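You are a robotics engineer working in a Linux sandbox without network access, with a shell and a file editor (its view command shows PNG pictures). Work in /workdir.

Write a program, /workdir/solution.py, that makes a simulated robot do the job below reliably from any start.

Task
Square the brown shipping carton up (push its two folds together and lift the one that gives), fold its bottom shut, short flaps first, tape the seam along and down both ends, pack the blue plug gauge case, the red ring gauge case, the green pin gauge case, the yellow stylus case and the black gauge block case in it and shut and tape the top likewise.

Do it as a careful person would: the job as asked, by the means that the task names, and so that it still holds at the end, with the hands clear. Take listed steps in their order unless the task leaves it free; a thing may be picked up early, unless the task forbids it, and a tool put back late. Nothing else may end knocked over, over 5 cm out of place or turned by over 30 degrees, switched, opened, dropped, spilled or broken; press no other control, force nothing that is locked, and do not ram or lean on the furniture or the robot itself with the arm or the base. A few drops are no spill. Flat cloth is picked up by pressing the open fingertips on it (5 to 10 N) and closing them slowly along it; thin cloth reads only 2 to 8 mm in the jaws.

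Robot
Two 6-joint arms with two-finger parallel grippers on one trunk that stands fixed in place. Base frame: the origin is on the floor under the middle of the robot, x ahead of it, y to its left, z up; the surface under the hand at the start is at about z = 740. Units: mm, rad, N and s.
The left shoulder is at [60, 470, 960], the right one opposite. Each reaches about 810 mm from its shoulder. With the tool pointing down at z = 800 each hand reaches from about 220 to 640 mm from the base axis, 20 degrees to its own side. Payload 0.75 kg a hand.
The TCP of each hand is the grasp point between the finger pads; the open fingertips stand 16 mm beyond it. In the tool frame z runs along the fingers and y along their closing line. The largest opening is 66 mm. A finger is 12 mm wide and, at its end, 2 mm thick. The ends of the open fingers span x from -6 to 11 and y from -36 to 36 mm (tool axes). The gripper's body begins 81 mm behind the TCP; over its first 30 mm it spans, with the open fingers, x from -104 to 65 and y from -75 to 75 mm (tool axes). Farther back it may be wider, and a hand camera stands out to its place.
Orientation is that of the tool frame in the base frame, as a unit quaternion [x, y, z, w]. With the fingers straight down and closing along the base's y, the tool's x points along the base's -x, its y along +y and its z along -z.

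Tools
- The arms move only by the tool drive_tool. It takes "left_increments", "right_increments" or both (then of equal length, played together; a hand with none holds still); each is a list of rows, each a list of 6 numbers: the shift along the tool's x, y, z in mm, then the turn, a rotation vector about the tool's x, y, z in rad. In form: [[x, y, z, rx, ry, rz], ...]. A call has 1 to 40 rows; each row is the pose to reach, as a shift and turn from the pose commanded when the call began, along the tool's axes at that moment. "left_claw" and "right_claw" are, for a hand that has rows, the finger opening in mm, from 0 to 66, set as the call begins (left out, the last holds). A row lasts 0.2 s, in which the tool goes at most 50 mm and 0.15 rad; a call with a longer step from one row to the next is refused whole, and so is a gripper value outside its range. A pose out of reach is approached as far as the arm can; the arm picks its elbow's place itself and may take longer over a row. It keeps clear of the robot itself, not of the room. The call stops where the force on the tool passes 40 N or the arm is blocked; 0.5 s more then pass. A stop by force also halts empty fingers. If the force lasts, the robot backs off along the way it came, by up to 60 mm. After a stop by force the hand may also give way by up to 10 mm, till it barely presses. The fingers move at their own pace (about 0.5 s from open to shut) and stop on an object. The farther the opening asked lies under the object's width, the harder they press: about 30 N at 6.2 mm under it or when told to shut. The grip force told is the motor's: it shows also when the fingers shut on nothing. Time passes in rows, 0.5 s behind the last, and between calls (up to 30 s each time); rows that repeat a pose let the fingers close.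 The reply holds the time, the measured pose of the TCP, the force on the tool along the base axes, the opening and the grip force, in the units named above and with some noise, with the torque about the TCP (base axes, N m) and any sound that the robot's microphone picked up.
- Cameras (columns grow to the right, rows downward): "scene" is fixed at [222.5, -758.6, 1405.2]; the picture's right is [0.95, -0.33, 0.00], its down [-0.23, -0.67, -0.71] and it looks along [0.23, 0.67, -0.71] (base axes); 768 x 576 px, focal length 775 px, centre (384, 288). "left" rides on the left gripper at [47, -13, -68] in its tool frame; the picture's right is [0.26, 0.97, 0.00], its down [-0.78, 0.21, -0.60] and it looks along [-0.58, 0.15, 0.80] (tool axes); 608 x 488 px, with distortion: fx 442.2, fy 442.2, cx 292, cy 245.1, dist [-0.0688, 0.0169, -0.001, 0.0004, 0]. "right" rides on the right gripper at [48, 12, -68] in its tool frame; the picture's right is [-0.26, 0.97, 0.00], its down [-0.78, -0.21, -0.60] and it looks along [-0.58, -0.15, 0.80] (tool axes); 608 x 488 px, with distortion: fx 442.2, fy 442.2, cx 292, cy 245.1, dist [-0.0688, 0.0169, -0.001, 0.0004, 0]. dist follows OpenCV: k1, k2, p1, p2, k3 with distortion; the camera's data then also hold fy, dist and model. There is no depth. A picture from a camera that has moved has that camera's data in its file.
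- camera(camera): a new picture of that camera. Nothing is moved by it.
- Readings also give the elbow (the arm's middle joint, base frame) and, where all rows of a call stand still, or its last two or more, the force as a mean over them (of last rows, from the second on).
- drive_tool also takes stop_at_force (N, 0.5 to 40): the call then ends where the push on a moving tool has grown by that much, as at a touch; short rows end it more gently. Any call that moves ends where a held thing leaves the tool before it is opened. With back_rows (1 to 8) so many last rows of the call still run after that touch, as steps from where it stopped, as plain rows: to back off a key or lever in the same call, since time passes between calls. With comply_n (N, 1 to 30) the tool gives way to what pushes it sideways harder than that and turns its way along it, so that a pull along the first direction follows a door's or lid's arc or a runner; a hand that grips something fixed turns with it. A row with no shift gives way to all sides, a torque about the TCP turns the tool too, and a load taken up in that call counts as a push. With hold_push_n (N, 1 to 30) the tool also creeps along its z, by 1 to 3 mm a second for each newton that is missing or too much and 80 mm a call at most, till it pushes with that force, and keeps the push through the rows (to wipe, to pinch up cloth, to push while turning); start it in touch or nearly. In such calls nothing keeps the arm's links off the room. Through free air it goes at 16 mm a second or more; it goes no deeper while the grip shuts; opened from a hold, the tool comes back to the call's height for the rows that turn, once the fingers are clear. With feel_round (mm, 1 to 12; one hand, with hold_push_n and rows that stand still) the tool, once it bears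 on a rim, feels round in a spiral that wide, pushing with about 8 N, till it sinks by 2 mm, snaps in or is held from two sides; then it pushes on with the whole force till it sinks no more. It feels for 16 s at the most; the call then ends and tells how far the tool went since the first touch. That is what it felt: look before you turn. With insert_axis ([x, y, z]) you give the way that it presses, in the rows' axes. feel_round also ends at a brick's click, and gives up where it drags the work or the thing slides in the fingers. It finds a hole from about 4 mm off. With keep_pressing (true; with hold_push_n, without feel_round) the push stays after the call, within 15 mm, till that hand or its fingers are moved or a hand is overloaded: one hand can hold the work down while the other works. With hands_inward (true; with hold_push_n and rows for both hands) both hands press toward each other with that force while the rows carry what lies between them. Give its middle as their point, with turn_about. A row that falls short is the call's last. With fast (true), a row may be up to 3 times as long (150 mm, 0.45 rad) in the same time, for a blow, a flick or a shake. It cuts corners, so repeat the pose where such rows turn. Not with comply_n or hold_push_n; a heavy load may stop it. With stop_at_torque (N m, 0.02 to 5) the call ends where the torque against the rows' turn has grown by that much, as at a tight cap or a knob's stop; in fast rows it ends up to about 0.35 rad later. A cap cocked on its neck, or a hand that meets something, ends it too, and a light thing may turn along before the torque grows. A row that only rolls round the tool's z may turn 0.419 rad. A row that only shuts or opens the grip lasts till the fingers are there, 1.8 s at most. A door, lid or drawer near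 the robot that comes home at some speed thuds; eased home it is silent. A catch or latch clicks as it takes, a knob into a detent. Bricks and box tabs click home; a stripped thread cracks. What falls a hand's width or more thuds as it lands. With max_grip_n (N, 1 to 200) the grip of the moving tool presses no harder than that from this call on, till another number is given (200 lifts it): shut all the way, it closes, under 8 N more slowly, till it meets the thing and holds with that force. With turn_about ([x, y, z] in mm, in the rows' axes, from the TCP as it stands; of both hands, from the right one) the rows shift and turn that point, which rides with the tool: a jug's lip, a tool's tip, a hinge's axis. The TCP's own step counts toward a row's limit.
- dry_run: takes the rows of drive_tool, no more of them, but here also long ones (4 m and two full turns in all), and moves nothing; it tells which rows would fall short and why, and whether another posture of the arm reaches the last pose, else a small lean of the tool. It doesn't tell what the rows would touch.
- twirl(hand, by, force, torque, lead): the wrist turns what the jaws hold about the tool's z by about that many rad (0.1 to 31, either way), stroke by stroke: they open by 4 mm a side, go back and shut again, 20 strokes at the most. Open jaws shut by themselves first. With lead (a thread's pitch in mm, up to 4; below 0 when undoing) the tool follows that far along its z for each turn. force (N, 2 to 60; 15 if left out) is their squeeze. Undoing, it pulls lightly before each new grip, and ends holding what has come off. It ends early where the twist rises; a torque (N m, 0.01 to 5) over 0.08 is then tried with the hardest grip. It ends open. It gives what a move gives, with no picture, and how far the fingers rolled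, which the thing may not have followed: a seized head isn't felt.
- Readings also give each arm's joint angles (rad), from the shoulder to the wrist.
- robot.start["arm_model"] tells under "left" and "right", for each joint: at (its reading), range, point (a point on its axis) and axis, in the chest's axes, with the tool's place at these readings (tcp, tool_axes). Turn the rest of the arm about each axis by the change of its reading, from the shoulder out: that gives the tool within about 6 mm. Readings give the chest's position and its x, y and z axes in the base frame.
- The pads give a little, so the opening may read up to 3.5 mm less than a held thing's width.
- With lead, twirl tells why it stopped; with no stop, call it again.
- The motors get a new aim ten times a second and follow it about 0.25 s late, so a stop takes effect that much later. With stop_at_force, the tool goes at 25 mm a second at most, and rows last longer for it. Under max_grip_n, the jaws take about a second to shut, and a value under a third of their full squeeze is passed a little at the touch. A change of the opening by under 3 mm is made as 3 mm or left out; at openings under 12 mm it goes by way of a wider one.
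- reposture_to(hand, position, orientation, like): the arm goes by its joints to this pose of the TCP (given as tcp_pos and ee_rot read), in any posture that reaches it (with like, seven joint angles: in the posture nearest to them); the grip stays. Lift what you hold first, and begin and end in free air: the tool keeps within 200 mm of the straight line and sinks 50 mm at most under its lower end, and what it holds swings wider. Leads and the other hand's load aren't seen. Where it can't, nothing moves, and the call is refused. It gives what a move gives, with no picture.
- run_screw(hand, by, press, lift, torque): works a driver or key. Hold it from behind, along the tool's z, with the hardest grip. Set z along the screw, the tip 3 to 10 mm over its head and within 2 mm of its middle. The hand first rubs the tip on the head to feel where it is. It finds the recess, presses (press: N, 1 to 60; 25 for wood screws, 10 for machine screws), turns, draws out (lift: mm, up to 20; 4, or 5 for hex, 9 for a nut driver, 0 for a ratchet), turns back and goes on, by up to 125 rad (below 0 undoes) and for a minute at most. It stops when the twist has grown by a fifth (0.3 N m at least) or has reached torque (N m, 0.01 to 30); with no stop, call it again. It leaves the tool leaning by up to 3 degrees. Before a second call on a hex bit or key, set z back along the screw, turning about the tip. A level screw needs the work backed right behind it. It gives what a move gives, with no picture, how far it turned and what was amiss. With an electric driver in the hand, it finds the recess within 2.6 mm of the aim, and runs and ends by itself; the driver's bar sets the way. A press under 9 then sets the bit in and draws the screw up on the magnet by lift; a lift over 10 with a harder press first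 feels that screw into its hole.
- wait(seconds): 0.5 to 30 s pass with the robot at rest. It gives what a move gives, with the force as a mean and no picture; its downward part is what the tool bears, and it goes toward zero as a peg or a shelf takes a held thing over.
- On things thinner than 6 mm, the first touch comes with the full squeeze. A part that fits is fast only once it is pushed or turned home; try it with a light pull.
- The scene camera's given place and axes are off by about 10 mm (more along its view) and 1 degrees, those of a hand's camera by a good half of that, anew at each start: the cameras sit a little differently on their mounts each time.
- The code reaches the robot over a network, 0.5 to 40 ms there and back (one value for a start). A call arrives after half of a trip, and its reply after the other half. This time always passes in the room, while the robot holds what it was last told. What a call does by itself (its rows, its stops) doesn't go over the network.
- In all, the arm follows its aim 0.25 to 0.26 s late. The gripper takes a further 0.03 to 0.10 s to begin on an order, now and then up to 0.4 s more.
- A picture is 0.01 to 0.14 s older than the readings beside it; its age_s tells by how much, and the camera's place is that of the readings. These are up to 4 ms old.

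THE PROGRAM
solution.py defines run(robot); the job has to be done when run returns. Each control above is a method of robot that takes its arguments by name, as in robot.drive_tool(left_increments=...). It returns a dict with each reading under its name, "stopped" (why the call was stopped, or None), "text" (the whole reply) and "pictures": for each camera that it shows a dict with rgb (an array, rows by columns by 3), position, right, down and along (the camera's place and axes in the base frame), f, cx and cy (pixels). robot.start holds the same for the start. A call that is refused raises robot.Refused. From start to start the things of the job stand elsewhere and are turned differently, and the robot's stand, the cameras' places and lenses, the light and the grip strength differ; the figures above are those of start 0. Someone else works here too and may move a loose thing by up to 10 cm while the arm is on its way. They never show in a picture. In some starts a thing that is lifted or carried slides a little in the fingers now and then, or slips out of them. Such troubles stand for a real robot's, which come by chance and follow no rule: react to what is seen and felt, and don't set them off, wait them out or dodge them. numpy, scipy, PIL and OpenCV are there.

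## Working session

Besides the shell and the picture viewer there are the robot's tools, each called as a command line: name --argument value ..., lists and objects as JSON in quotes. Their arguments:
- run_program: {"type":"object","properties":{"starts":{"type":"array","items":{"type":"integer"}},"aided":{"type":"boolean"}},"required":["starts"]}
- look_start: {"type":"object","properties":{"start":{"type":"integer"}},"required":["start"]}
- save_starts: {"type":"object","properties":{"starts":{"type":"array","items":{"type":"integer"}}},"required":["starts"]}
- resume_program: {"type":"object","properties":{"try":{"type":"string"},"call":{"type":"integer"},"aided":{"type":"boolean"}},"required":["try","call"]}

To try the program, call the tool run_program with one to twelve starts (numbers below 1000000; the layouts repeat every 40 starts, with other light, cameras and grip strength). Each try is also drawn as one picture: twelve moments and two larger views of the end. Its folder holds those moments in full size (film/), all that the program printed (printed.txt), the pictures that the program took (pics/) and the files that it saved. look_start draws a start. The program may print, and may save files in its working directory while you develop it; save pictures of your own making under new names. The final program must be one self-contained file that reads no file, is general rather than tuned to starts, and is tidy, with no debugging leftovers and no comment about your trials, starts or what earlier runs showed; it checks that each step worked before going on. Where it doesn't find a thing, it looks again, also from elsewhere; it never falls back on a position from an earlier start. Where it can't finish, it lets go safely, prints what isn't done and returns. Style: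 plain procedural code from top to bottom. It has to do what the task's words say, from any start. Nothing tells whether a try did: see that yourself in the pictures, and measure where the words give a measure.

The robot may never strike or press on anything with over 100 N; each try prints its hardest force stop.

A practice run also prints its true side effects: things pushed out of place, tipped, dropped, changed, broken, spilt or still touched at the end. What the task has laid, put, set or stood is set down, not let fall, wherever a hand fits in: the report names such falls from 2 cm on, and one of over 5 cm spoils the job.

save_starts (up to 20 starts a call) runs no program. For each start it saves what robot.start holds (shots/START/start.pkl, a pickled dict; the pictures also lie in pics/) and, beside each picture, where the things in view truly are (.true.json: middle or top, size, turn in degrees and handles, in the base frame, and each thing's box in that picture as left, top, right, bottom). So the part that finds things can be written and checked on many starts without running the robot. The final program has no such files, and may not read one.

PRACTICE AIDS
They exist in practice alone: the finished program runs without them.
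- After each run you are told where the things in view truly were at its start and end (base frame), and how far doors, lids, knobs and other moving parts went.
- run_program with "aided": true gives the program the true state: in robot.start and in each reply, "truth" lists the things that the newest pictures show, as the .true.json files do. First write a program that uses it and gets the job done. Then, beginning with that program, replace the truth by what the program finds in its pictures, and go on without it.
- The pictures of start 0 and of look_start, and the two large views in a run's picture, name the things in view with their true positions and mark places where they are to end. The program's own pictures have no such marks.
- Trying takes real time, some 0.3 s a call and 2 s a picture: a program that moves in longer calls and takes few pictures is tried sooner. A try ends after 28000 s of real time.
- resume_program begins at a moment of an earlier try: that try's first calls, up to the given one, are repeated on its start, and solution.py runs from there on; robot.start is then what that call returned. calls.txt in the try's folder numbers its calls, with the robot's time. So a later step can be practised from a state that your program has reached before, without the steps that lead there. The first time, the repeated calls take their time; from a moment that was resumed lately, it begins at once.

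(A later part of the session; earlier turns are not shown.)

run_program --starts '[801,806,810,812]' --aided true

```text
start 801: the program ran to its end; ended at 657 s after 305 calls; force stops 0; side effects: rp gun on the floor; picture: runs/073_start801/film.png
truly, at the start (base frame, mm): brown shipping carton middle [510.0, -50.0, 742.0], turned -90.0 degrees; blue plug gauge case middle [592.0, 256.0, 758.0], turned -90.0 degrees; brown shipping carton inside top [465.0, -50.0, 823.0], turned -90.0 degrees; red ring gauge case middle [612.0, 170.0, 759.0], turned -90.0 degrees; green pin gauge case middle [450.0, 170.0, 760.0], turned -90.0 degrees; yellow stylus case middle [465.0, 256.0, 757.0], turned -90.0 degrees; black gauge block case middle [530.0, 170.0, 758.0], turned -90.0 degrees; grey outgoing tray middle [530.0, 210.0, 748.0], turned -90.0 degrees; brown shipping carton left bottom flap middle [423.0, -15.0, 748.0], turned to 0.0 degrees (shut 90.0, open 0.0); brown shipping carton front bottom flap middle [419.0, -50.0, 742.0], turned to 0.0 degrees (shut 90.0, open 0.0); brown shipping carton back bottom flap middle [419.0, -210.0, 751.0], turned to 0.0 degrees (shut 90.0, open 0.0); brown shipping carton left wall middle [510.0, -15.0, 748.0], turned to 2.0 degrees (shut 90.0, open 0.0); brown shipping carton right bottom flap middle [423.0, -245.0, 745.0], turned to -0.0 degrees (shut 90.0, open 0.0); brown shipping carton back wall middle [510.0, -210.0, 751.0], turned to 178.0 degrees (shut 90.0, open 0.0); brown shipping carton left top flap middle [597.0, -15.0, 748.0], turned to 0.0 degrees (shut 90.0, open 0.0); brown shipping carton right wall middle [510.0, -245.0, 745.0], turned to 2.0 degrees (shut 90.0, open 0.0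)
truly, at the end (base frame, mm): brown shipping carton middle [322.0, -154.0, 871.0], turned -96.0 degrees; blue plug gauge case middle [592.0, 256.0, 758.0], turned -90.0 degrees; brown shipping carton inside top [404.0, -163.0, 916.0], turned -96.0 degrees; red ring gauge case middle [612.0, 170.0, 759.0], turned -90.0 degrees; green pin gauge case middle [450.0, 170.0, 760.0], turned -90.0 degrees; yellow stylus case middle [465.0, 256.0, 757.0], turned -90.0 degrees; black gauge block case middle [530.0, 170.0, 758.0], turned -90.0 degrees; brown shipping carton left bottom flap middle [411.0, -88.0, 915.0], turned to 94.6 degrees (shut 90.0, open 0.0); brown shipping carton right bottom flap middle [396.0, -241.0, 913.0], turned to 97.5 degrees (shut 90.0, open 0.0); brown shipping carton right wall middle [391.0, -281.0, 871.0], turned to 88.6 degrees (shut 90.0, open 0.0); brown shipping carton left wall middle [416.0, -48.0, 871.0], turned to 88.6 degrees (shut 90.0, open 0.0); brown shipping carton front bottom flap middle [355.0, -157.0, 946.0], turned to 53.5 degrees (shut 90.0, open 0.0); brown shipping carton back bottom flap middle [452.0, -172.0, 946.0], turned to 53.5 degrees (shut 90.0, open 0.0); brown shipping carton right top flap middle [391.0, -281.0, 784.0], turned to 0.0 degrees (shut 90.0, open 0.0); brown shipping carton left top flap middle [416.0, -48.0, 784.0], turned to -0.0 degrees (shut 90.0, open 0.0); brown shipping carton back wall middle [485.0, -175.0, 871.0], turned to 91.4 degrees (shut 90.0, open 0.0)
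truly, parts that move: brown shipping carton left bottom flap turns from 90 (shut) to 0 (open) degrees: 0 at the start, 0 to 154.8 on the way, 94.6 at the end; brown shipping carton front bottom flap turns from 90 (shut) to 0 (open) degrees: 0 at the start, 0 to 90.5 on the way, 53.5 at the end; brown shipping carton back bottom flap turns from 90 (shut) to 0 (open) degrees: 0 at the start, -13 to 90.6 on the way, 53.5 at the end; brown shipping carton left wall turns from 90 (shut) to 0 (open) degrees: 2 at the start, 2 to 135 on the way, 88.6 at the end; brown shipping carton right bottom flap turns from 90 (shut) to 0 (open) degrees: -0 at the start, -0 to 160.1 on the way, 97.5 at the end; brown shipping carton back wall turns from 90 (shut) to 0 (open) degrees: 178 at the start, 45 to 178 on the way, 91.4 at the end; brown shipping carton left top flap turns from 90 (shut) to 0 (open) degrees: 0 at the start, 0 to 0 on the way, -0 at the end; brown shipping carton right wall turns from 90 (shut) to 0 (open) degrees: 2 at the start, 2 to 135 on the way, 88.6 at the end
Trouble while trying to tape the seam: the tape gun is not to be seen in the hand
Trouble while trying to tape the seam: DROPPED on purpose
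Trouble while trying to tape the seam: the tape gun is not to be seen
Trouble while trying to tape the seam: the tape gun is not to be seen
Trouble while trying to tape the seam: the tape gun is not to be seen

start 806: the program ran to its end; ended at 928 s after 358 calls; force stops 0; side effects: none; picture: runs/073_start806/film.png
truly, at the start (base frame, mm): brown shipping carton middle [394.0, -172.0, 742.0], turned -98.0 degrees; blue plug gauge case middle [484.0, 141.0, 758.0], turned -105.0 degrees; brown shipping carton inside top [349.0, -166.0, 823.0], turned -98.0 degrees; red ring gauge case middle [481.0, 53.0, 759.0], turned -105.0 degrees; green pin gauge case middle [325.0, 93.0, 760.0], turned -105.0 degrees; yellow stylus case middle [361.0, 173.0, 757.0], turned -105.0 degrees; black gauge block case middle [402.0, 73.0, 758.0], turned -105.0 degrees; brown shipping carton left wall middle [399.0, -138.0, 748.0], turned to 2.0 degrees (shut 90.0, open 0.0); grey outgoing tray middle [412.0, 112.0, 748.0], turned -105.0 degrees; brown shipping carton front bottom flap middle [303.0, -159.0, 742.0], turned to 0.0 degrees (shut 90.0, open 0.0); brown shipping carton left bottom flap middle [312.0, -125.0, 748.0], turned to 0.0 degrees (shut 90.0, open 0.0); brown shipping carton back wall middle [371.0, -331.0, 751.0], turned to 178.0 degrees (shut 90.0, open 0.0); brown shipping carton back bottom flap middle [281.0, -318.0, 751.0], turned to 0.0 degrees (shut 90.0, open 0.0); brown shipping carton front top flap middle [484.0, -185.0, 742.0], turned to 0.0 degrees (shut 90.0, open 0.0); brown shipping carton left top flap middle [485.0, -150.0, 748.0], turned to 0.0 degrees (shut 90.0, open 0.0); brown shipping carton right wall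 middle [366.0, -366.0, 745.0], turned to 2.0 degrees (shut 90.0, open 0.0)
truly, at the end (base frame, mm): brown shipping carton middle [306.0, -104.0, 871.0], turned -95.0 degrees; blue plug gauge case middle [484.0, 141.0, 758.0], turned -105.0 degrees; brown shipping carton inside top [387.0, -111.0, 916.0], turned -95.0 degrees; red ring gauge case middle [481.0, 53.0, 759.0], turned -105.0 degrees; green pin gauge case middle [325.0, 93.0, 760.0], turned -105.0 degrees; black gauge block case middle [402.0, 73.0, 758.0], turned -105.0 degrees; brown shipping carton left bottom flap middle [392.0, -38.0, 916.0], turned to 93.6 degrees (shut 90.0, open 0.0); brown shipping carton right bottom flap middle [381.0, -190.0, 914.0], turned to 95.9 degrees (shut 90.0, open 0.0); brown shipping carton right wall middle [376.0, -230.0, 871.0], turned to 88.1 degrees (shut 90.0, open 0.0); brown shipping carton left wall middle [398.0, 3.0, 871.0], turned to 88.1 degrees (shut 90.0, open 0.0); brown shipping carton front bottom flap middle [346.0, -107.0, 922.0], turned to 90.4 degrees (shut 90.0, open 0.0); brown shipping carton back bottom flap middle [428.0, -120.0, 922.0], turned to 90.4 degrees (shut 90.0, open 0.0); brown shipping carton right top flap middle [376.0, -230.0, 784.0], turned to 0.0 degrees (shut 90.0, open 0.0); brown shipping carton left top flap middle [398.0, 3.0, 784.0], turned to 0.1 degrees (shut 90.0, open 0.0); brown shipping carton back wall middle [468.0, -124.0, 871.0], turned to 91.9 degrees (shut 90.0, open 0.0); grey outgoing tray middle [412.0, 112.0, 748.0], turned -105.0 degrees
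truly, parts that move: brown shipping carton left wall turns from 90 (shut) to 0 (open) degrees: 2 at the start, 2 to 135 on the way, 88.1 at the end; brown shipping carton front bottom flap turns from 90 (shut) to 0 (open) degrees: 0 at the start, 0 to 90.4 on the way, 90.4 at the end; brown shipping carton left bottom flap turns from 90 (shut) to 0 (open) degrees: 0 at the start, 0 to 151.9 on the way, 93.6 at the end; brown shipping carton back wall turns from 90 (shut) to 0 (open) degrees: 178 at the start, 45 to 178 on the way, 91.9 at the end; brown shipping carton back bottom flap turns from 90 (shut) to 0 (open) degrees: 0 at the start, -13.5 to 90.5 on the way, 90.4 at the end; brown shipping carton front top flap turns from 90 (shut) to 0 (open) degrees: 0 at the start, -1.5 to 1.2 on the way, 0.2 at the end; brown shipping carton left top flap turns from 90 (shut) to 0 (open) degrees: 0 at the start, 0 to 0.1 on the way, 0.1 at the end; brown shipping carton right wall turns from 90 (shut) to 0 (open) degrees: 2 at the start, 2 to 135 on the way, 88.1 at the end
Trouble while trying to tape the seam: DROPPED on purpose
Trouble while trying to tape the seam: DROPPED on purpose
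Trouble while trying to tape the seam: DROPPED on purpose
Trouble while trying to tape the seam: no hand has room to draw it aside
Trouble while trying to tape the seam: no hand has room to draw it aside

start 810: the program ran to its end; ended at 687 s after 281 calls; force stops 0; side effects: rp gun is still touched; picture: runs/073_start810/film.png
truly, at the start (base frame, mm): brown shipping carton middle [360.0, -222.0, 742.0], turned -94.0 degrees; blue plug gauge case middle [385.0, 105.0, 758.0], turned -81.0 degrees; brown shipping carton inside top [315.0, -219.0, 823.0], turned -94.0 degrees; red ring gauge case middle [418.0, 23.0, 759.0], turned -81.0 degrees; green pin gauge case middle [259.0, -4.0, 760.0], turned -81.0 degrees; yellow stylus case middle [259.0, 84.0, 757.0], turned -81.0 degrees; black gauge block case middle [338.0, 10.0, 758.0], turned -81.0 degrees; grey outgoing tray middle [331.0, 49.0, 748.0], turned -81.0 degrees; brown shipping carton back top flap middle [439.0, -389.0, 751.0], turned to 0.0 degrees (shut 90.0, open 0.0); brown shipping carton back wall middle [348.0, -382.0, 751.0], turned to 178.0 degrees (shut 90.0, open 0.0); brown shipping carton front top flap middle [451.0, -229.0, 742.0], turned to 0.0 degrees (shut 90.0, open 0.0); brown shipping carton left top flap middle [450.0, -194.0, 748.0], turned to 0.0 degrees (shut 90.0, open 0.0); parcel leaflet middle [671.0, -255.0, 873.0], turned -82.0 degrees; brown shipping carton left wall middle [362.0, -187.0, 748.0], turned to 2.0 degrees (shut 90.0, open 0.0); brown shipping carton back bottom flap middle [257.0, -375.0, 751.0], turned to 0.0 degrees (shut 90.0, open 0.0); brown shipping carton left bottom flap middle [275.0, -180.0, 748.0], turned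 to 0.0 degrees (shut 90.0, open 0.0)
truly, at the end (base frame, mm): brown shipping carton middle [281.0, -185.0, 871.0], turned -93.0 degrees; blue plug gauge case middle [385.0, 105.0, 758.0], turned -81.0 degrees; brown shipping carton inside top [362.0, -189.0, 916.0], turned -93.0 degrees; red ring gauge case middle [418.0, 23.0, 759.0], turned -81.0 degrees; green pin gauge case middle [259.0, -4.0, 760.0], turned -81.0 degrees; yellow stylus case middle [259.0, 84.0, 757.0], turned -81.0 degrees; black gauge block case middle [338.0, 10.0, 758.0], turned -81.0 degrees; brown shipping carton left bottom flap middle [365.0, -115.0, 917.0], turned to 92.1 degrees (shut 90.0, open 0.0); brown shipping carton right bottom flap middle [359.0, -268.0, 913.0], turned to 98.0 degrees (shut 90.0, open 0.0); brown shipping carton left wall middle [369.0, -75.0, 871.0], turned to 88.3 degrees (shut 90.0, open 0.0); brown shipping carton right wall middle [356.0, -308.0, 871.0], turned to 88.3 degrees (shut 90.0, open 0.0); brown shipping carton front bottom flap middle [313.0, -187.0, 946.0], turned to 53.5 degrees (shut 90.0, open 0.0); brown shipping carton back bottom flap middle [411.0, -196.0, 946.0], turned to 53.5 degrees (shut 90.0, open 0.0); red tape gun middle [251.0, -527.0, 807.0], turned 24.0 degrees; brown shipping carton left top flap middle [369.0, -75.0, 784.0], turned to -0.0 degrees (shut 90.0, open 0.0); brown shipping carton right top flap middle [356.0, -308.0, 784.0], turned to 0.2 degrees (shut 90.0, open 0.0)
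truly, parts that move: brown shipping carton back top flap turns from 90 (shut) to 0 (open) degrees: 0 at the start, -0.3 to 2.2 on the way, 2 at the end; brown shipping carton back wall turns from 90 (shut) to 0 (open) degrees: 178 at the start, 45 to 178 on the way, 91.7 at the end; brown shipping carton front top flap turns from 90 (shut) to 0 (open) degrees: 0 at the start, -0.5 to 2.1 on the way, -0.3 at the end; brown shipping carton left top flap turns from 90 (shut) to 0 (open) degrees: 0 at the start, 0 to 0 on the way, -0 at the end; brown shipping carton left wall turns from 90 (shut) to 0 (open) degrees: 2 at the start, 2 to 135 on the way, 88.3 at the end; brown shipping carton back bottom flap turns from 90 (shut) to 0 (open) degrees: 0 at the start, -13 to 90.6 on the way, 53.5 at the end; brown shipping carton left bottom flap turns from 90 (shut) to 0 (open) degrees: 0 at the start, 0 to 150.8 on the way, 92.1 at the end; brown shipping carton front bottom flap turns from 90 (shut) to 0 (open) degrees: 0 at the start, 0 to 90.6 on the way, 53.5 at the end
Trouble while trying to tape the seam: DROPPED on purpose
Trouble while trying to tape the seam: right hand out of reach, approached as far as the arm can
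Trouble while trying to tape the seam: right hand out of reach, approached as far as the arm can
Trouble while trying to tape the seam: right hand out of reach, approached as far as the arm can
Trouble while trying to tape the seam: right hand out of reach, approached as far as the arm can

start 812: the program ran to its end; ended at 605 s after 278 calls; force stops 0; side effects: rp gun on the floor; picture: runs/073_start812/film.png
truly, at the start (base frame, mm): brown shipping carton middle [456.0, -151.0, 742.0], turned -79.0 degrees; blue plug gauge case middle [521.0, 157.0, 758.0], turned -82.0 degrees; brown shipping carton inside top [412.0, -159.0, 823.0], turned -79.0 degrees; red ring gauge case middle [552.0, 75.0, 759.0], turned -82.0 degrees; green pin gauge case middle [391.0, 53.0, 760.0], turned -82.0 degrees; yellow stylus case middle [395.0, 141.0, 757.0], turned -82.0 degrees; black gauge block case middle [471.0, 64.0, 758.0], turned -82.0 degrees; grey outgoing tray middle [465.0, 104.0, 748.0], turned -82.0 degrees; brown shipping carton front bottom flap middle [366.0, -168.0, 742.0], turned to 0.0 degrees (shut 90.0, open 0.0); brown shipping carton left bottom flap middle [364.0, -133.0, 748.0], turned to 0.0 degrees (shut 90.0, open 0.0); brown shipping carton back bottom flap middle [396.0, -325.0, 751.0], turned to 0.0 degrees (shut 90.0, open 0.0); brown shipping carton left wall middle [450.0, -117.0, 748.0], turned to 2.0 degrees (shut 90.0, open 0.0); brown shipping carton back wall middle [486.0, -308.0, 751.0], turned to 178.0 degrees (shut 90.0, open 0.0); brown shipping carton left top flap middle [536.0, -100.0, 748.0], turned to 0.0 degrees (shut 90.0, open 0.0); brown shipping carton front top flap middle [546.0,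 -134.0, 742.0], turned to 0.0 degrees (shut 90.0, open 0.0); brown shipping carton back top flap middle [576.0, -291.0, 751.0], turned to 0.0 degrees (shut 90.0, open 0.0)
truly, at the end (base frame, mm): brown shipping carton middle [307.0, -143.0, 871.0], turned -94.0 degrees; blue plug gauge case middle [521.0, 157.0, 758.0], turned -82.0 degrees; brown shipping carton inside top [389.0, -149.0, 916.0], turned -94.0 degrees; red ring gauge case middle [552.0, 75.0, 759.0], turned -82.0 degrees; green pin gauge case middle [391.0, 53.0, 760.0], turned -82.0 degrees; yellow stylus case middle [395.0, 141.0, 757.0], turned -82.0 degrees; black gauge block case middle [471.0, 64.0, 758.0], turned -82.0 degrees; brown shipping carton right bottom flap middle [385.0, -227.0, 914.0], turned to 96.0 degrees (shut 90.0, open 0.0); brown shipping carton left bottom flap middle [393.0, -75.0, 916.0], turned to 92.6 degrees (shut 90.0, open 0.0); brown shipping carton right wall middle [381.0, -267.0, 871.0], turned to 88.4 degrees (shut 90.0, open 0.0); brown shipping carton left wall middle [397.0, -34.0, 871.0], turned to 88.4 degrees (shut 90.0, open 0.0); brown shipping carton front bottom flap middle [340.0, -145.0, 946.0], turned to 53.4 degrees (shut 90.0, open 0.0); brown shipping carton back bottom flap middle [438.0, -156.0, 946.0], turned to 53.5 degrees (shut 90.0, open 0.0); brown shipping carton right top flap middle [381.0, -267.0, 784.0], turned to -0.0 degrees (shut 90.0, open 0.0); brown shipping carton left top flap middle [397.0, -34.0, 784.0], turned to -0.0 degrees (shut 90.0, open 0.0); brown shipping carton back wall middle [470.0, -158.0, 871.0], turned to 91.6 degrees (shut 90.0, open 0.0)
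truly, parts that move: brown shipping carton front bottom flap turns from 90 (shut) to 0 (open) degrees: 0 at the start, 0 to 90.4 on the way, 53.4 at the end; brown shipping carton left bottom flap turns from 90 (shut) to 0 (open) degrees: 0 at the start, 0 to 152 on the way, 92.6 at the end; brown shipping carton back bottom flap turns from 90 (shut) to 0 (open) degrees: 0 at the start, -12.4 to 90.5 on the way, 53.5 at the end; brown shipping carton left wall turns from 90 (shut) to 0 (open) degrees: 2 at the start, 2 to 135 on the way, 88.4 at the end; brown shipping carton back wall turns from 90 (shut) to 0 (open) degrees: 178 at the start, 45 to 178 on the way, 91.6 at the end; brown shipping carton left top flap turns from 90 (shut) to 0 (open) degrees: 0 at the start, 0 to 0 on the way, -0 at the end; brown shipping carton front top flap turns from 90 (shut) to 0 (open) degrees: 0 at the start, -0.7 to 1.5 on the way, -0.1 at the end; brown shipping carton back top flap turns from 90 (shut) to 0 (open) degrees: 0 at the start, -1.2 to 1 on the way, 0.5 at the end
Trouble while trying to tape the seam: DROPPED on purpose
Trouble while trying to tape the seam: the tape gun is not to be seen
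Trouble while trying to tape the seam: the tape gun is not to be seen
Trouble while trying to tape the seam: the tape gun is not to be seen
Trouble while trying to tape the seam: the tape gun is not to be seen
```

```bash
cd /workdir; for s in 801 806; do echo "=== $s"; awk '/=== step 5/{f=1} f' runs/073_start$s/trace.txt | grep -E "===|!!|DROP|   \. |>>|fetch|lay_gun|release" | cut -c1-230 | head -70; done
```

```text
=== 801
=== step 5 tape_up call 143 t=352 real 743
   . 145 gun [520 -461 2] [87 86] [521 -462 769] y1
   . 145 gun room 23.18
   . 147 again [0 2 0] 0.86
   . 157 held [40 254 -8 -2 -6] 0.54 [-37 355 130] roller[479 -478 912] sw31 rock1 rel[303 111 -11]
   . 162 held [40 247 -8 4 8] 0.47 [-36 340 167] roller[480 -477 911] sw31 rock2 rel[302 111 -12]
   . 167 held [39 248 -8 5 12] 0.54 [-37 350 142] roller[479 -474 912] sw31 rock2 rel[299 111 -11]
  !!  Trouble('the tape gun is not to be seen in the hand') ['tape_up:509', 'hang_gun:424', 'measure_gun:408']
   . 174 lay [-15 -45] 18 15.84
#175 lay_gun<set_down r[670 -514 763] e[-2 -3 -2] F[15 0 -1] w22   | BBF=53 FBF=53 LBF=95 LW=89 RBF=98 M[401 -165 871] y-6 t-0,90 roller[654 -526 762] sw24 rock1 rel[332 290 -162]
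#176 lay_gun<set_down r[423 -482 813] e[11 -2 48] F[0 0 2] w22   | BBF=53 FBF=53 RBF=98 RW=89 M[401 -165 871] y-6 t-0,90 roller[654 -525 765] sw-71 rock2 rel[331 290 -158]
#177 lay_gun<set_down r[418 -484 777] e[6 -3 13] F[-8 -2 26] w22   | BBF=53 FBF=53 RBF=98 RW=89 M[401 -165 871] y-6 t-0,90 roller[653 -521 788] sw-84 rock0 rel[327 289 -135]
#178 release_gun<lay_gun r[411 -483 763] e[-1 -2 -1] F[0 0 2] w50   | BBF=53 FBF=53 RBF=98 RW=89 M[401 -165 871] y-6 t-0,90 
#179 release_gun<lay_gun r[404 -482 851] e[1 -2 -3] F[-1 0 -4] w50   | BBF=53 FBF=53 RBF=98 RW=89 M[401 -165 871] y-6 t-0,90 
   . 185 locate flaps [398 -162] [-6 87 55 90 55 90] q0.93 | BBF=53 FBF=53 LBF=95 LW=89 RBF=98 M[401 -165 871] y-6 t-0,90
   . 187 gun [512 -467 1] [81 89] [511 -469 769] y1
   . 187 gun room 21.73
   . 189 again [-2 1 0] 0.84
   . 199 held [27 245 -4 -1 -2] 0.81 [-37 355 130] roller[457 -436 913] sw27 rock0 rel[263 85 -10]
   . 203 locate flaps [399 -161] [-5 88 54 90 54 90] q0.72 | BBF=53 FBF=53 LBF=95 LW=89 RBF=98 M[401 -165 871] y-6 t-0,90
#208 strip<tape_up r[449 -434 915] e[59 -255 -59] F[3 0 0] w0 DROPPED on purpose  | BBF=91 FBF=90 LBF=95 LW=89 RBF=98 M[403 -165 871] y-6 t0,90 gun unseen
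  !!  Trouble('DROPPED on purpose') ['tape_up:511', 'strip:445', 'move:223', 'play:194']
   . 221 locate flaps [401 -161] [-6 86 55 90 55 90] q0.92 | BBF=54 FBF=54 LBF=95 LW=89 RBF=98 M[404 -164 871] y-6 t-0,90
  !!  Trouble('the tape gun is not to be seen') ['tape_up:508', 'take_gun:412', 'grip_gun:175', 'locate_gun:105', 'seek_gun:131']
   . 249 locate flaps [401 -162] [-6 86 55 90 55 90] q0.92 | BBF=54 FBF=54 LBF=95 LW=89 RBF=98 M[404 -164 871] y-6 t-0,90
  !!  Trouble('the tape gun is not to be seen') ['tape_up:508', 'take_gun:412', 'grip_gun:175', 'locate_gun:105', 'seek_gun:131']
   . 277 locate flaps [401 -161] [-6 86 55 90 54 90] q0.94 | BBF=54 FBF=54 LBF=95 LW=89 RBF=98 M[404 -164 871] y-6 t-0,90
  !!  Trouble('the tape gun is not to be seen') ['tape_up:508', 'take_gun:412', 'grip_gun:175', 'locate_gun:105', 'seek_gun:131']
   . 305 locate flaps [401 -161] [-6 86 55 90 55 90] q0.94 | BBF=54 FBF=54 LBF=95 LW=89 RBF=98 M[404 -164 871] y-6 t-0,90
=== 806
=== step 5 tape_up call 115 t=313 real 651
   . 117 gun [487 -594 0] [90 86] [493 -588 769] y0
   . 117 gun room 23.47
   . 119 again [-1 1 0] 0.86
   . 129 held [31 245 -2 0 1] 0.93 [-37 355 130] roller[454 -443 912] sw30 rock0 rel[278 85 -11]
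   . 133 locate flaps [389 -162] [-5 86 52 90 54 90] q0.90 | BBF=53 FBF=53 LBF=93 LW=88 RBF=96 M[391 -159 871] y-5 t0,90
   . 143 heard rip, rip, riprip | rip, rip | snap
#148 measure_gun<hang_gun r[442 -430 910] e[3 1 2] F[-3 0 -3] w0 DROPPED on purpose  | BBF=90 FBF=90 LBF=93 LW=88 RBF=96 M[386 -114 871] y-5 t-0,90 gun unseen
  !!  Trouble('DROPPED on purpose') ['tape_up:512', 'hang_gun:424', 'measure_gun:400', 'move:223', 'play:194']
   . 161 locate flaps [385 -119] [-6 86 91 90 90 90] q0.90 | BBF=90 FBF=90 LBF=93 LW=88 RBF=96 M[386 -114 871] y-5 t0,90
   . 161 seam 0.20391113 0.0 0.29
   . 165 fallen q0.00  | c[278 -368 769] h[228 -287 769] yaw-69 tilt0
   . 167 fallen q0.77 c[273 -372 768] h[226 -295 772] z[4 -2 100] | c[278 -368 769] h[228 -287 769] yaw-69 tilt0 old
   . 169 fallen q0.80 c[273 -372 769] h[226 -295 773] z[4 -3 100] | c[278 -368 769] h[228 -287 769] yaw-69 tilt0 old
   . 171 fallen q0.81 c[273 -372 769] h[227 -294 774] z[3 -4 100] | c[278 -368 769] h[228 -287 769] yaw-69 tilt0
   . 171 fetch None
   . 172 nudge right [40 -69 0]
   . 181 fallen q0.00  | c[322 -438 769] h[273 -357 769] yaw-69 tilt0
   . 183 fallen q0.72 c[318 -444 767] h[272 -366 768] z[2 0 100] | c[322 -438 769] h[273 -357 769] yaw-69 tilt0 old
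   . 185 fallen q0.77 c[317 -442 769] h[270 -365 772] z[1 -4 100] | c[322 -438 769] h[273 -357 769] yaw-69 tilt0
   . 187 fallen q0.68 c[317 -443 768] h[271 -365 770] z[2 -1 100] | c[322 -438 769] h[273 -357 769] yaw-69 tilt0
   . 187 fetch (0, 90, 132)
#189 approach<fetch_gun r[267 -356 765] e[0 0 -1] F[2 0 3] w48   | BBF=90 FBF=90 RBF=96 RW=88 M[386 -114 871] y-5 t-0,90 
#190 fetch_gun<locate_gun r[266 -356 764] e[-1 0 -1] F[1 1 6] w22   | BBF=90 FBF=90 RBF=96 RW=88 M[386 -114 871] y-5 t-0,90 
#191 fetch_gun<locate_gun r[313 -644 824] e[-2 -1 -39] F[0 0 -8] w22   | BBF=90 FBF=90 LW=88 RBF=96 M[386 -114 871] y-5 t-0,90 roller[300 -603 808] sw-27 rock1 rel[495 -41 -116]
#192 fetch_gun<locate_gun r[314 -646 861] e[-1 -3 -1] F[0 0 -7] w22   | BBF=90 FBF=90 LW=88 RBF=96 M[386 -114 871] y-5 t-0,90 roller[303 -607 847] sw-28 rock0 rel[499 -38 -77]
#194 fetch_gun<locate_gun r[438 -388 906] e[-1 0 -3] F[-8 -2 -11] w22   | BBF=90 FBF=90 LBF=93 LW=88 RBF=96 M[386 -114 871] y-5 t-0,90 roller[470 -388 919] sw-28 rock1 rel[266 109 -5]
#195 fetch_gun<locate_gun r[438 -385 907] e[-1 2 -1] F[4 2 -1] w22   | BBF=90 FBF=90 LBF=93 LW=88 RBF=96 M[386 -114 871] y-5 t-0,90 roller[556 -381 935] sw35 rock-0 rel[250 193 12]
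   . 196 lay [0 -45] 30 14.09
#197 lay_gun<fetch_gun r[640 -650 764] e[1 -1 -1] F[14 -4 0] w22   | LBF=93 LW=88 M[386 -114 871] y-5 t0,90 roller[603 -644 770] sw34 rock1 rel[510 263 -152]
#198 lay_gun<fetch_gun r[403 -613 840] e[22 -2 76] F[1 0 1] w22   | LBF=93 LW=88 RBF=96 M[386 -114 871] y-5 t-0,90 roller[636 -649 769] sw-59 rock1 rel[510 298 -155]
#199 lay_gun<fetch_gun r[383 -613 766] e[2 -2 2] F[0 -1 7] w22   | LBF=93 LW=88 RBF=96 M[386 -114 871] y-5 t-0,90 roller[627 -652 769] sw-80 rock1 rel[513 289 -154]
#200 release_gun<lay_gun r[380 -612 763] e[-1 -1 -1] F[1 0 2] w50   | LBF=93 LW=88 RBF=96 M[386 -114 871] y-5 t-0,90 
#201 release_gun<lay_gun r[374 -613 854] e[2 -2 0] F[0 0 -4] w50   | LBF=93 LW=88 RBF=96 M[386 -114 871] y-5 t-0,90 
   . 203 gun [481 -599 -2] [75 90] [488 -594 769] y-2
   . 203 gun room 22.09
   . 205 again [0 0 0] 0.86
   . 215 held [33 247 0 -1 0] 0.96 [-34 320 201] roller[455 -401 911] sw31 rock0 rel[280 95 -13]
#223 measure_gun<hang_gun r[440 -385 909] e[1 2 1] F[-5 0 -3] w0 DROPPED on purpose  | BBF=90 FBF=90 LBF=93 LW=88 RBF=96 M[386 -114 871] y-5 t-0,90 roller[458 -513 759] sw-69 rock54 rel[390 108 -165]
  !!  Trouble('DROPPED on purpose') ['tape_up:509', 'hang_gun:424', 'measure_gun:400', 'move:223', 'play:194']
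   . 236 locate flaps [385 -119] [-6 86 91 90 90 90] q0.86 | BBF=90 FBF=90 LBF=93 LW=88 RBF=96 M[386 -114 871] y-5 t0,90
   . 236 seam 0.20486656 0.0 0.0
   . 240 fallen q0.00  | c[331 -433 769] h[236 -431 769] yaw-12 tilt0
   . 242 fallen q0.80 c[326 -436 769] h[236 -435 771] z[2 -3 100] | c[331 -433 769] h[236 -431 769] yaw-12 tilt0
   . 244 fallen q0.82 c[327 -437 768] h[237 -435 771] z[2 -2 100] | c[331 -433 769] h[236 -431 769] yaw-12 tilt0 old
   . 246 fallen q0.78 c[326 -437 767] h[236 -434 768] z[1 -1 100] | c[331 -433 769] h[236 -431 769] yaw-12 tilt0
   . 246 fetch (0, 105, 132)
#249 approach<fetch_gun r[226 -432 766] e[1 0 1] F[2 1 2] w48   | BBF=90 FBF=90 RBF=96 RW=88 M[386 -114 871] y-5 t-0,90 
#250 fetch_gun<locate_gun r[226 -432 765] e[1 0 1] F[0 -1 8] w22   | BBF=90 FBF=90 RBF=96 RW=88 M[386 -114 871] y-5 t-0,90 
#251 fetch_gun<locate_gun r[455 -565 822] e[-1 -3 -40] F[0 0 -8] w22   | BBF=90 FBF=90 LW=88 RBF=96 M[386 -114 871] y-5 t-0,90 roller[427 -557 811] sw-30 rock1 rel[438 81 -113]
#252 fetch_gun<locate_gun r[455 -565 859] e[-1 -3 -3] F[0 0 -9] w22   | BBF=90 FBF=90 LW=88 RBF=96 M[386 -114 871] y-5 t-0,90 roller[426 -557 846] sw-30 rock1 rel[438 80 -77]
#254 fetch_gun<locate_gun r[437 -388 907] e[-2 -1 -1] F[-8 -1 -10] w22   | BBF=90 FBF=90 LBF=93 LW=88 RBF=96 M[386 -114 871] y-5 t-0,90 roller[474 -388 921] sw-30 rock1 rel[265 113 -2]
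#255 fetch_gun<locate_gun r[439 -387 907] e[0 0 -2] F[5 2 0] w22   | BBF=90 FBF=90 LBF=93 LW=88 RBF=96 M[386 -114 871] y-5 t-0,90 roller[564 -384 940] sw32 rock-0 rel[253 202 16]
   . 256 lay [0 -45] 30 14.09
#257 lay_gun<fetch_gun r[638 -650 764] e[-1 -1 -1] F[13 -2 -2] w22   | LBF=93 LW=88 M[386 -114 871] y-5 t0,90 roller[607 -644 769] sw33 rock0 rel[509 266 -154]
#258 lay_gun<fetch_gun r[402 -613 839] e[22 -2 74] F[2 1 1] w22   | LBF=93 LW=88 RBF=96 M[386 -114 871] y-5 t-0,90 roller[635 -649 768] sw-60 rock1 rel[510 297 -155]
#259 lay_gun<fetch_gun r[383 -613 768] e[3 -2 3] F[2 0 8] w22   | LBF=93 LW=88 RBF=96 M[386 -114 871] y-5 t-0,90 roller[627 -649 769] sw-80 rock1 rel[511 290 -154]
#260 release_gun<lay_gun r[380 -612 763] e[-1 0 -1] F[2 -1 2] w50   | LBF=93 LW=88 RBF=96 M[386 -114 871] y-5 t-0,90 
#261 release_gun<lay_gun r[370 -612 853] e[-2 0 0] F[-1 2 -4] w50   | LBF=93 LW=88 RBF=96 M[386 -114 871] y-5 t-0,90 
   . 263 gun [481 -599 -2] [75 88] [488 -593 769] y-2
   . 263 gun room 22.09
   . 265 again [0 0 0] 0.86
   . 275 held [31 247 -2 -1 -1] 0.96 [-34 320 201] roller[451 -397 910] sw30 rock-0 rel[276 90 -14]
   . 279 locate flaps [386 -117] [-5 86 91 90 90 90] q0.75 | BBF=90 FBF=90 LBF=93 LW=88 RBF=96 M[386 -114 871] y-5 t-0,90
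   . 279 seam 0.20083989 -1.5 -1.15
#285 strip<tape_up r[370 -192 997] e[-28 -254 108] F[-2 0 1] w23 DROPPED on purpose  | BBF=90 FBF=90 LBF=94 LW=88 RBF=96 M[388 -114 871] y-5 t-0,90 roller[370 -220 935] sw31 rock12 rel[107 -8 11]
  !!  Trouble('DROPPED on purpose') ['tape_up:513', 'strip:445', 'move:223', 'play:194']
   . 292 lay [0 -45] 30 17.55
#293 lay_gun<set_down r[649 -654 790] e[11 -5 25] F[6 -1 4] w22   | BBF=90 FBF=90 LBF=94 LW=88 RBF=96 M[387 -114 871] y-5 t0,90 roller[645 -713 753] sw33 rock13 rel[574 312 -170]
#294 lay_gun<set_down r[626 -616 1004] e[244 -5 240] F[-3 1 -2] w0 stopped in row 3 (right hand): the held thing left the tool; the comma  | BBF=90 FBF=90 LBF=94 LW=88 RBF=96 M[387 -114 871] y-5 t0,90 roller[647 -675 736] sw36 roc
```

```bash
cd /workdir; for s in 810 812; do echo "=== $s"; awk '/=== step 5/{f=1} f' runs/073_start$s/trace.txt | grep -E "===|!!|DROP|   \. |>>|fetch|lay_gun|release" | cut -c1-230 | head -50; done; grep -h "edge" runs/073*/trace.txt | cut -c1-100
```

```text
=== 810
=== step 5 tape_up call 123 t=333 real 695
   . 125 gun [473 -656 0] [89 83] [471 -653 769] y0
   . 125 gun room 32.91
   . 127 again [2 2 0] 0.95
   . 137 held [38 248 -3 0 -1] 0.88 [-37 355 130] roller[426 -511 917] sw38 rock1 rel[313 84 -6]
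   . 144 held [26 248 -4 0 -2] 0.87 [-37 355 130] roller[405 -467 910] sw27 rock0 rel[270 61 -13]
   . 148 locate flaps [363 -190] [-3 86 52 90 53 90] q0.85 | BBF=53 FBF=53 LBF=92 LW=89 RBF=98 M[359 -194 871] y-3 t-0,90
#154 strip<tape_up r[351 -335 999] e[-3 -125 26] F[0 -1 -3] w0 DROPPED on purpose  | BBF=91 FBF=91 LBF=98 LW=89 RBF=98 M[362 -192 871] y-3 t0,90 gun unseen
  !!  Trouble('DROPPED on purpose') ['tape_up:511', 'strip:445', 'move:223', 'play:194']
   . 167 locate flaps [366 -191] [-4 85 55 90 55 90] q0.81 | BBF=54 FBF=54 LBF=92 LW=88 RBF=98 M[362 -192 871] y-3 t-0,90
   . 171 fallen q0.00  | c[249 -527 807] h[179 -573 853] yaw23 tilt34
   . 173 fallen q0.83 c[252 -530 808] h[189 -574 856] z[18 59 79] | c[249 -527 807] h[179 -573 853] yaw23 tilt34
   . 175 fallen q0.85 c[251 -528 807] h[187 -572 854] z[19 58 79] | c[249 -527 807] h[180 -573 853] yaw23 tilt34
   . 177 fallen q0.84 c[253 -529 806] h[187 -572 851] z[17 57 80] | c[249 -527 807] h[180 -573 852] yaw23 tilt34
   . 177 fetch (0, 105, 155)
#180 approach<fetch_gun r[173 -559 890] e[15 27 27] F[0 0 4] w48   | BBF=54 FBF=54 RBF=98 RW=88 M[362 -192 871] y-3 t-0,90 
  >> 180 right hand out of reach, approached as far as the arm can row 3 (row 3: the arm would meet the robot's body; short by 8.0 mm and 0.0 rad)
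  !!  Trouble('right hand out of reach, approached as far as the arm can') ['tape_up:508', 'take_gun:412', 'grip_gun:175', 'locate_gun:105', 'fetch_gun:489', 'approach:24', 'move:223', 'play:194']
   . 193 locate flaps [366 -191] [-3 85 56 90 55 90] q0.78 | BBF=54 FBF=54 LBF=92 LW=88 RBF=98 M[362 -192 871] y-3 t-0,90
   . 195 gun None [0 0] [250 -527 807] y23
   . 197 gun None [23 15] [250 -527 807] y23 old
   . 201 fallen q0.00  | c[250 -527 807] h[180 -573 852] yaw23 tilt34
   . 203 fallen q0.78 c[254 -528 808] h[188 -569 853] z[16 60 78] | c[250 -527 807] h[180 -573 852] yaw23 tilt34
   . 205 fallen q0.81 c[253 -529 806] h[188 -572 852] z[16 60 78] | c[250 -527 807] h[180 -574 852] yaw23 tilt34
   . 207 fallen q0.83 c[252 -529 805] h[187 -571 851] z[17 60 79] | c[250 -527 807] h[180 -574 852] yaw23 tilt34
   . 207 fetch (0, 105, 155)
  >> 209 right hand out of reach, approached as far as the arm can row 33 (row 33: the arm would meet the robot's body; short by 1.0 mm and 0.052 rad)
  !!  Trouble('right hand out of reach, approached as far as the arm can') ['tape_up:508', 'take_gun:412', 'grip_gun:175', 'locate_gun:105', 'fetch_gun:489', 'approach:23', 'travel:332', 'move:223', 'play:194']
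   . 222 locate flaps [366 -192] [-4 85 55 90 55 90] q0.78 | BBF=54 FBF=54 LBF=92 LW=88 RBF=98 M[362 -192 871] y-3 t-0,90
   . 224 gun None [0 0] [250 -527 807] y23
   . 226 gun None [20 25] [250 -527 807] y23 old
   . 230 fallen q0.00  | c[250 -527 807] h[181 -574 852] yaw23 tilt33
   . 232 fallen q0.78 c[255 -527 806] h[189 -571 850] z[16 57 81] | c[250 -527 807] h[181 -574 852] yaw23 tilt33
   . 234 fallen q0.82 c[254 -529 805] h[189 -572 851] z[19 57 80] | c[251 -527 807] h[181 -574 852] yaw23 tilt33
   . 236 fallen q0.84 c[255 -529 804] h[189 -572 850] z[18 57 80] | c[251 -527 807] h[181 -574 852] yaw23 tilt33
   . 236 fetch (0, 105, 155)
#239 approach<fetch_gun r[175 -561 886] e[15 25 25] F[1 1 2] w48   | BBF=54 FBF=54 RBF=98 RW=88 M[362 -192 871] y-3 t-0,90 
  >> 239 right hand out of reach, approached as far as the arm can row 3 (row 3: the arm would meet the robot's body; short by 4.0 mm and 0.0 rad)
  !!  Trouble('right hand out of reach, approached as far as the arm can') ['tape_up:508', 'take_gun:412', 'grip_gun:175', 'locate_gun:105', 'fetch_gun:489', 'approach:24', 'move:223', 'play:194']
   . 252 locate flaps [366 -192] [-3 85 55 90 55 90] q0.79 | BBF=54 FBF=54 LBF=92 LW=88 RBF=98 M[362 -192 871] y-3 t-0,90
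   . 254 gun None [0 0] [251 -527 807] y24
   . 256 gun None [23 33] [251 -527 807] y24 old
   . 260 fallen q0.00  | c[251 -527 807] h[182 -575 851] yaw24 tilt33
   . 262 fallen q0.79 c[253 -528 805] h[188 -571 852] z[19 58 79] | c[251 -527 807] h[182 -575 851] yaw24 tilt33
   . 264 fallen q0.81 c[254 -529 806] h[188 -573 851] z[16 58 80] | c[251 -527 807] h[182 -575 851] yaw24 tilt33
   . 266 fallen q0.82 c[254 -529 806] h[188 -573 850] z[16 58 80] | c[251 -527 807] h[182 -575 851] yaw24 tilt33
   . 266 fetch (0, 105, 155)
  >> 268 right hand out of reach, approached as far as the arm can row 35 (row 35: the arm would meet the robot's body; short by 2.0 mm and 0.157 rad)
  !!  Trouble('right hand out of reach, approached as far as the arm can') ['tape_up:508', 'take_gun:412', 'grip_gun:175', 'locate_gun:105', 'fetch_gun:489', 'approach:23', 'travel:332', 'move:223', 'play:194']
   . 281 locate flaps [366 -192] [-3 85 55 90 55 90] q0.81 | BBF=54 FBF=54 LBF=92 LW=88 RBF=98 M[362 -192 871] y-3 t-0,90
=== 812
=== step 5 tape_up call 129 t=349 real 727
   . 131 gun [462 -537 -1] [85 81] [467 -531 769] y-1
   . 131 gun room 14.71
   . 133 again [2 1 0] 0.89
   . 143 held [28 247 0 0 -2] 0.94 [-37 355 130] roller[459 -435 911] sw27 rock1 rel[267 98 -13]
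   . 147 locate flaps [385 -163] [-4 87 52 90 58 90] q0.78 | BBF=53 FBF=53 LBF=93 LW=89 RBF=96 M[385 -160 871] y-5 t0,90
#153 strip<tape_up r[365 -344 993] e[-12 -162 19] F[2 -1 1] w0 DROPPED on purpose  | BBF=90 FBF=90 LBF=93 LW=89 RBF=96 M[389 -153 871] y-4 t-0,90 gun unseen
  !!  Trouble('DROPPED on purpose') ['tape_up:511', 'strip:445', 'move:223', 'play:194']
   . 166 locate flaps [387 -153] [-4 86 56 90 53 90] q0.93 | BBF=54 FBF=53 LBF=93 LW=88 RBF=96 M[389 -151 871] y-4 t0,90
  !!  Trouble('the tape gun is not to be seen') ['tape_up:508', 'take_gun:412', 'grip_gun:175', 'locate_gun:105', 'seek_gun:131']
   . 194 locate flaps [387 -153] [-4 86 56 90 53 90] q0.94 | BBF=54 FBF=53 LBF=93 LW=88 RBF=96 M[389 -151 871] y-4 t0,90
  !!  Trouble('the tape gun is not to be seen') ['tape_up:508', 'take_gun:412', 'grip_gun:175', 'locate_gun:105', 'seek_gun:131']
   . 222 locate flaps [387 -153] [-4 86 56 90 53 90] q0.92 | BBF=54 FBF=53 LBF=93 LW=88 RBF=96 M[389 -151 871] y-4 t0,90
  !!  Trouble('the tape gun is not to be seen') ['tape_up:508', 'take_gun:412', 'grip_gun:175', 'locate_gun:105', 'seek_gun:131']
   . 250 locate flaps [387 -153] [-4 87 56 90 53 90] q0.93 | BBF=54 FBF=53 LBF=93 LW=88 RBF=96 M[389 -151 871] y-4 t0,90
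  !!  Trouble('the tape gun is not to be seen') ['tape_up:508', 'take_gun:412', 'grip_gun:175', 'locate_gun:105', 'seek_gun:131']
   . 278 locate flaps [387 -153] [-4 86 56 90 53 90] q0.93 | BBF=54 FBF=53 LBF=93 LW=88 RBF=96 M[389 -151 871] y-4 t0,90
   . 47 edge 318.0 flat [506 -128 0] [95 86]
   . 47 edge 219.0 flat [379 -258 0] [95 82]
   . 47 edge 183.0 flat [357 -305 0] [97 79]
   . 47 edge 270.0 flat [469 -236 0] [91 85]
```

```bash
cd /workdir; awk '/=== step 5/{f=1} f' runs/073_start801/trace.txt | head -48 | cut -c1-250; ls runs/073_start801/pics | sed -n '55,80p'; cat tmp/vw.py
```

```text
=== step 5 tape_up call 143 t=352 real 743
   . 145 gun [520 -461 2] [87 86] [521 -462 769] y1
   . 145 gun room 23.18
   . 147 again [0 2 0] 0.86
#148 grip_gun<take_gun r[423 -480 763] e[-1 1 0] F[1 -1 3] w54   | FBF=53 LBF=95 LW=89 RBF=98 M[401 -165 871] y-6 t-0,90 
#149 grip_gun<take_gun r[423 -480 762] e[-2 1 -1] F[0 0 3] w22   | FBF=53 LBF=95 LW=89 RBF=98 M[401 -165 871] y-6 t-0,90 
#150 take_gun<tape_up r[496 -478 1039] e[0 0 -14] F[0 0 -8] w22   | BBF=53 FBF=53 LBF=95 LW=89 RBF=98 M[401 -165 871] y-6 t-0,90 roller[569 -518 811] sw-13 rock0 rel[333 205 -112]
#151 take_gun<tape_up r[497 -478 1047] e[1 0 -6] F[0 0 -7] w22   | BBF=53 FBF=53 LBF=95 LW=89 RBF=98 M[401 -165 871] y-6 t-0,90 roller[569 -518 818] sw-13 rock1 rel[333 205 -105]
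#152 hang_gun<tape_up r[449 -434 907] e[-1 -2 -1] F[6 0 -1] w22   | BBF=53 FBF=53 LBF=95 LW=89 RBF=98 M[401 -165 871] y-6 t0,90 roller[517 -445 911] sw38 rock1 rel[266 146 -12]
#154 measure_gun<hang_gun r[451 -431 908] e[1 2 0] F[-5 1 -9] w22   | BBF=53 FBF=53 LBF=95 LW=89 RBF=98 M[401 -165 871] y-6 t-0,90 roller[416 -475 911] sw33 rock1 rel[307 48 -13]
#156 measure_gun<hang_gun r[451 -433 909] e[1 0 1] F[-5 1 -6] w22   | BBF=53 FBF=53 LBF=95 LW=89 RBF=98 M[401 -165 871] y-6 t0,90 roller[479 -478 912] sw31 rock1 rel[303 111 -11]
   . 157 held [40 254 -8 -2 -6] 0.54 [-37 355 130] roller[479 -478 912] sw31 rock1 rel[303 111 -11]
#159 measure_gun<hang_gun r[451 -432 907] e[1 1 -1] F[7 -2 1] w22   | BBF=53 FBF=53 LBF=95 LW=89 RBF=98 M[401 -165 871] y-6 t-0,90 roller[420 -473 909] sw32 rock2 rel[305 51 -15]
#161 measure_gun<hang_gun r[450 -433 908] e[0 0 0] F[-9 0 -11] w22   | BBF=53 FBF=53 LBF=95 LW=89 RBF=98 M[401 -165 871] y-6 t-0,90 roller[480 -477 911] sw31 rock2 rel[302 111 -12]
   . 162 held [40 247 -8 4 8] 0.47 [-36 340 167] roller[480 -477 911] sw31 rock2 rel[302 111 -12]
#164 measure_gun<hang_gun r[452 -432 907] e[2 0 -1] F[6 -2 0] w22   | BBF=53 FBF=53 LBF=95 LW=89 RBF=98 M[401 -165 871] y-6 t0,90 roller[422 -470 908] sw31 rock1 rel[302 54 -15]
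#166 measure_gun<hang_gun r[451 -433 909] e[1 0 1] F[-9 0 -10] w22   | BBF=53 FBF=53 LBF=95 LW=89 RBF=98 M[401 -165 871] y-6 t0,90 roller[479 -474 912] sw31 rock2 rel[299 111 -11]
   . 167 held [39 248 -8 5 12] 0.54 [-37 350 142] roller[479 -474 912] sw31 rock2 rel[299 111 -11]
  !!  Trouble('the tape gun is not to be seen in the hand') ['tape_up:509', 'hang_gun:424', 'measure_gun:408']
#169 draw_back<recover r[450 -433 906] e[0 0 -3] F[11 -2 2] w22   | BBF=53 FBF=53 LBF=95 LW=89 RBF=98 M[401 -165 871] y-6 t0,90 roller[478 -474 909] sw31 rock1 rel[300 110 -14]
#171 draw_back<recover l[418 -167 1157] e[0 0 0] F[0 1 0] w66   | BBF=53 FBF=53 LBF=95 LW=89 RBF=98 M[401 -165 871] y-6 t0,90 roller[476 -474 909] sw30 rock1 rel[300 108 -15]
#172 draw_back<recover l[414 -117 1299] e[3 2 0] F[-6 6 -2] w66   | BBF=53 FBF=53 LBF=95 LW=89 RBF=98 M[401 -165 871] y-6 t-0,90 roller[477 -474 909] sw31 rock1 rel[299 109 -14]
   . 174 lay [-15 -45] 18 15.84
#175 lay_gun<set_down r[670 -514 763] e[-2 -3 -2] F[15 0 -1] w22   | BBF=53 FBF=53 LBF=95 LW=89 RBF=98 M[401 -165 871] y-6 t-0,90 roller[654 -526 762] sw24 rock1 rel[332 290 -162]
#176 lay_gun<set_down r[423 -482 813] e[11 -2 48] F[0 0 2] w22   | BBF=53 FBF=53 RBF=98 RW=89 M[401 -165 871] y-6 t-0,90 roller[654 -525 765] sw-71 rock2 rel[331 290 -158]
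#177 lay_gun<set_down r[418 -484 777] e[6 -3 13] F[-8 -2 26] w22   | BBF=53 FBF=53 RBF=98 RW=89 M[401 -165 871] y-6 t-0,90 roller[653 -521 788] sw-84 rock0 rel[327 289 -135]
#178 release_gun<lay_gun r[411 -483 763] e[-1 -2 -1] F[0 0 2] w50   | BBF=53 FBF=53 RBF=98 RW=89 M[401 -165 871] y-6 t-0,90 
#179 release_gun<lay_gun r[404 -482 851] e[1 -2 -3] F[-1 0 -4] w50   | BBF=53 FBF=53 RBF=98 RW=89 M[401 -165 871] y-6 t-0,90 
   . 185 locate flaps [398 -162] [-6 87 55 90 55 90] q0.93 | BBF=53 FBF=53 LBF=95 LW=89 RBF=98 M[401 -165 871] y-6 t-0,90
   . 187 gun [512 -467 1] [81 89] [511 -469 769] y1
   . 187 gun room 21.73
   . 189 again [-2 1 0] 0.84
#190 grip_gun<take_gun r[415 -485 762] e[-1 1 -1] F[2 0 3] w54   | BBF=53 FBF=53 LBF=95 LW=89 RBF=98 M[401 -165 871] y-6 t-0,90 
#191 grip_gun<take_gun r[415 -485 762] e[-2 1 -1] F[0 -1 6] w22   | BBF=53 FBF=53 LBF=95 LW=89 RBF=98 M[401 -165 871] y-6 t-0,90 
#192 take_gun<tape_up r[487 -485 1039] e[-1 0 -14] F[0 0 -9] w22   | BBF=53 FBF=53 LBF=95 LW=89 RBF=98 M[401 -165 871] y-6 t0,90 roller[629 -523 850] sw-27 rock0 rel[332 265 -74]
#193 take_gun<tape_up r[487 -485 1046] e[-1 0 -7] F[-1 0 -8] w22   | BBF=53 FBF=53 LBF=95 LW=89 RBF=98 M[401 -165 871] y-6 t0,90 roller[631 -523 858] sw-27 rock1 rel[332 267 -66]
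#194 hang_gun<tape_up r[449 -432 905] e[-1 -2 -3] F[5 0 -1] w22   | BBF=53 FBF=53 LBF=95 LW=89 RBF=98 M[401 -165 871] y-6 t0,90 roller[580 -440 947] sw27 rock0 rel[255 207 23]
#196 measure_gun<hang_gun r[450 -430 909] e[0 0 0] F[-7 1 -10] w22   | BBF=53 FBF=53 LBF=95 LW=89 RBF=98 M[401 -165 871] y-6 t-0,90 roller[450 -439 914] sw27 rock0 rel[267 78 -9]
#198 measure_gun<hang_gun r[451 -429 908] e[1 1 -1] F[-8 1 -10] w22   | BBF=53 FBF=53 LBF=95 LW=89 RBF=98 M[401 -165 871] y-6 t0,90 roller[457 -436 913] sw27 rock0 rel[263 85 -10]
   . 199 held [27 245 -4 -1 -2] 0.81 [-37 355 130] roller[457 -436 913] sw27 rock0 rel[263 85 -10]
   . 203 locate flaps [399 -161] [-5 88 54 90 54 90] q0.72 | BBF=53 FBF=53 LBF=95 LW=89 RBF=98 M[401 -165 871] y-6 t-0,90
#205 approach<strip l[408 -81 926] e[2 1 5] F[-1 3 17] w65   | BBF=91 FBF=90 LBF=95 LW=89 RBF=98 M[403 -165 871] y-6 t0,90 roller[457 -435 913] sw27 rock0 rel[263 83 -10]
#208 strip<tape_up r[449 -434 915] e[59 -255 -59] F[3 0 0] w0 DROPPED on purpose  | BBF=91 FBF=90 LBF=95 LW=89 RBF=98 M[403 -165 871] y-6 t0,90 gun unseen
  !!  Trouble('DROPPED on purpose') ['tape_up:511', 'strip:445', 'move:223', 'play:194']
#211 draw_back<recover r[424 -435 1156] e[0 0 0] F[2 0 1] w12   | BBF=91 FBF=90 LBF=95 LW=89 RBF=98 M[403 -165 871] y-6 t0,90 
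#212 draw_back<recover r[424 -435 1156] e[0 0 0] F[2 -1 1] w12   | BBF=91 FBF=90 LBF=95 LW=89 RBF=98 M[403 -165 871] y-6 t0,90 
#214 draw_back<recover l[408 -82 930] e[0 -2 4] F[0 0 4] w66   | BBF=87 FBF=86 LBF=95 LW=89 RBF=98 M[404 -165 871] y-6 t0,90 
#215 draw_back<recover l[413 -44 1111] e[2 1 0] F[-9 7 -5] w66   | BBF=54 FBF=54 LBF=95 LW=89 RBF=98 M[403 -164 871] y-6 t0,90 
079_right.json
079_right.png
088_left.json
088_left.png
089_right.json
089_right.png
099_left.json
099_left.png
100_right.json
100_right.png
120_left.json
120_left.png
121_right.json
121_right.png
132_left.json
132_left.png
133_right.json
133_right.png
136_left.json
136_left.png
137_right.json
137_right.png
147_left.json
147_left.png
148_right.json
148_right.png
import sys,pickle,glob; sys.path.insert(0,'/workdir/dev')
from job import *
np.set_printoptions(precision=2,suppress=True,linewidth=200)
def load(run):
    d=glob.glob(f'/workdir/runs/{run}')[0]; s=pickle.load(open(d+'/last.pkl','rb')); V=[pickle.load(open(f,'rb')) for f in sorted(glob.glob(d+'/view_*.pkl'))]; S.clear(); S.update(s); S['now']=dict(left_gripper_width=66,right_gripper_width=66); return V
def overlay(v,colour,faces,scale=1):
    im=v['rgb'].copy(); m,k=patch(v,colour); im[k==0]=im[k==0]//2+np.uint8([0,0,70])
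    im[cv2.morphologyEx(m,cv2.MORPH_GRADIENT,np.ones((2,2)))>0]=(0,255,0)
    for f in np.int32(np.round(project(v,rims(faces)))): cv2.polylines(im,[f],True,(255,0,255),1)
    return im[...,::-1]
def sheet(ims,cols,name='a.png'):
    ims=list(ims)
    while len(ims)%cols: ims.append(np.zeros_like(ims[0]))
    cv2.imwrite(name,np.vstack([np.hstack(ims[i:i+cols]) for i in range(0,len(ims),cols)]))
```

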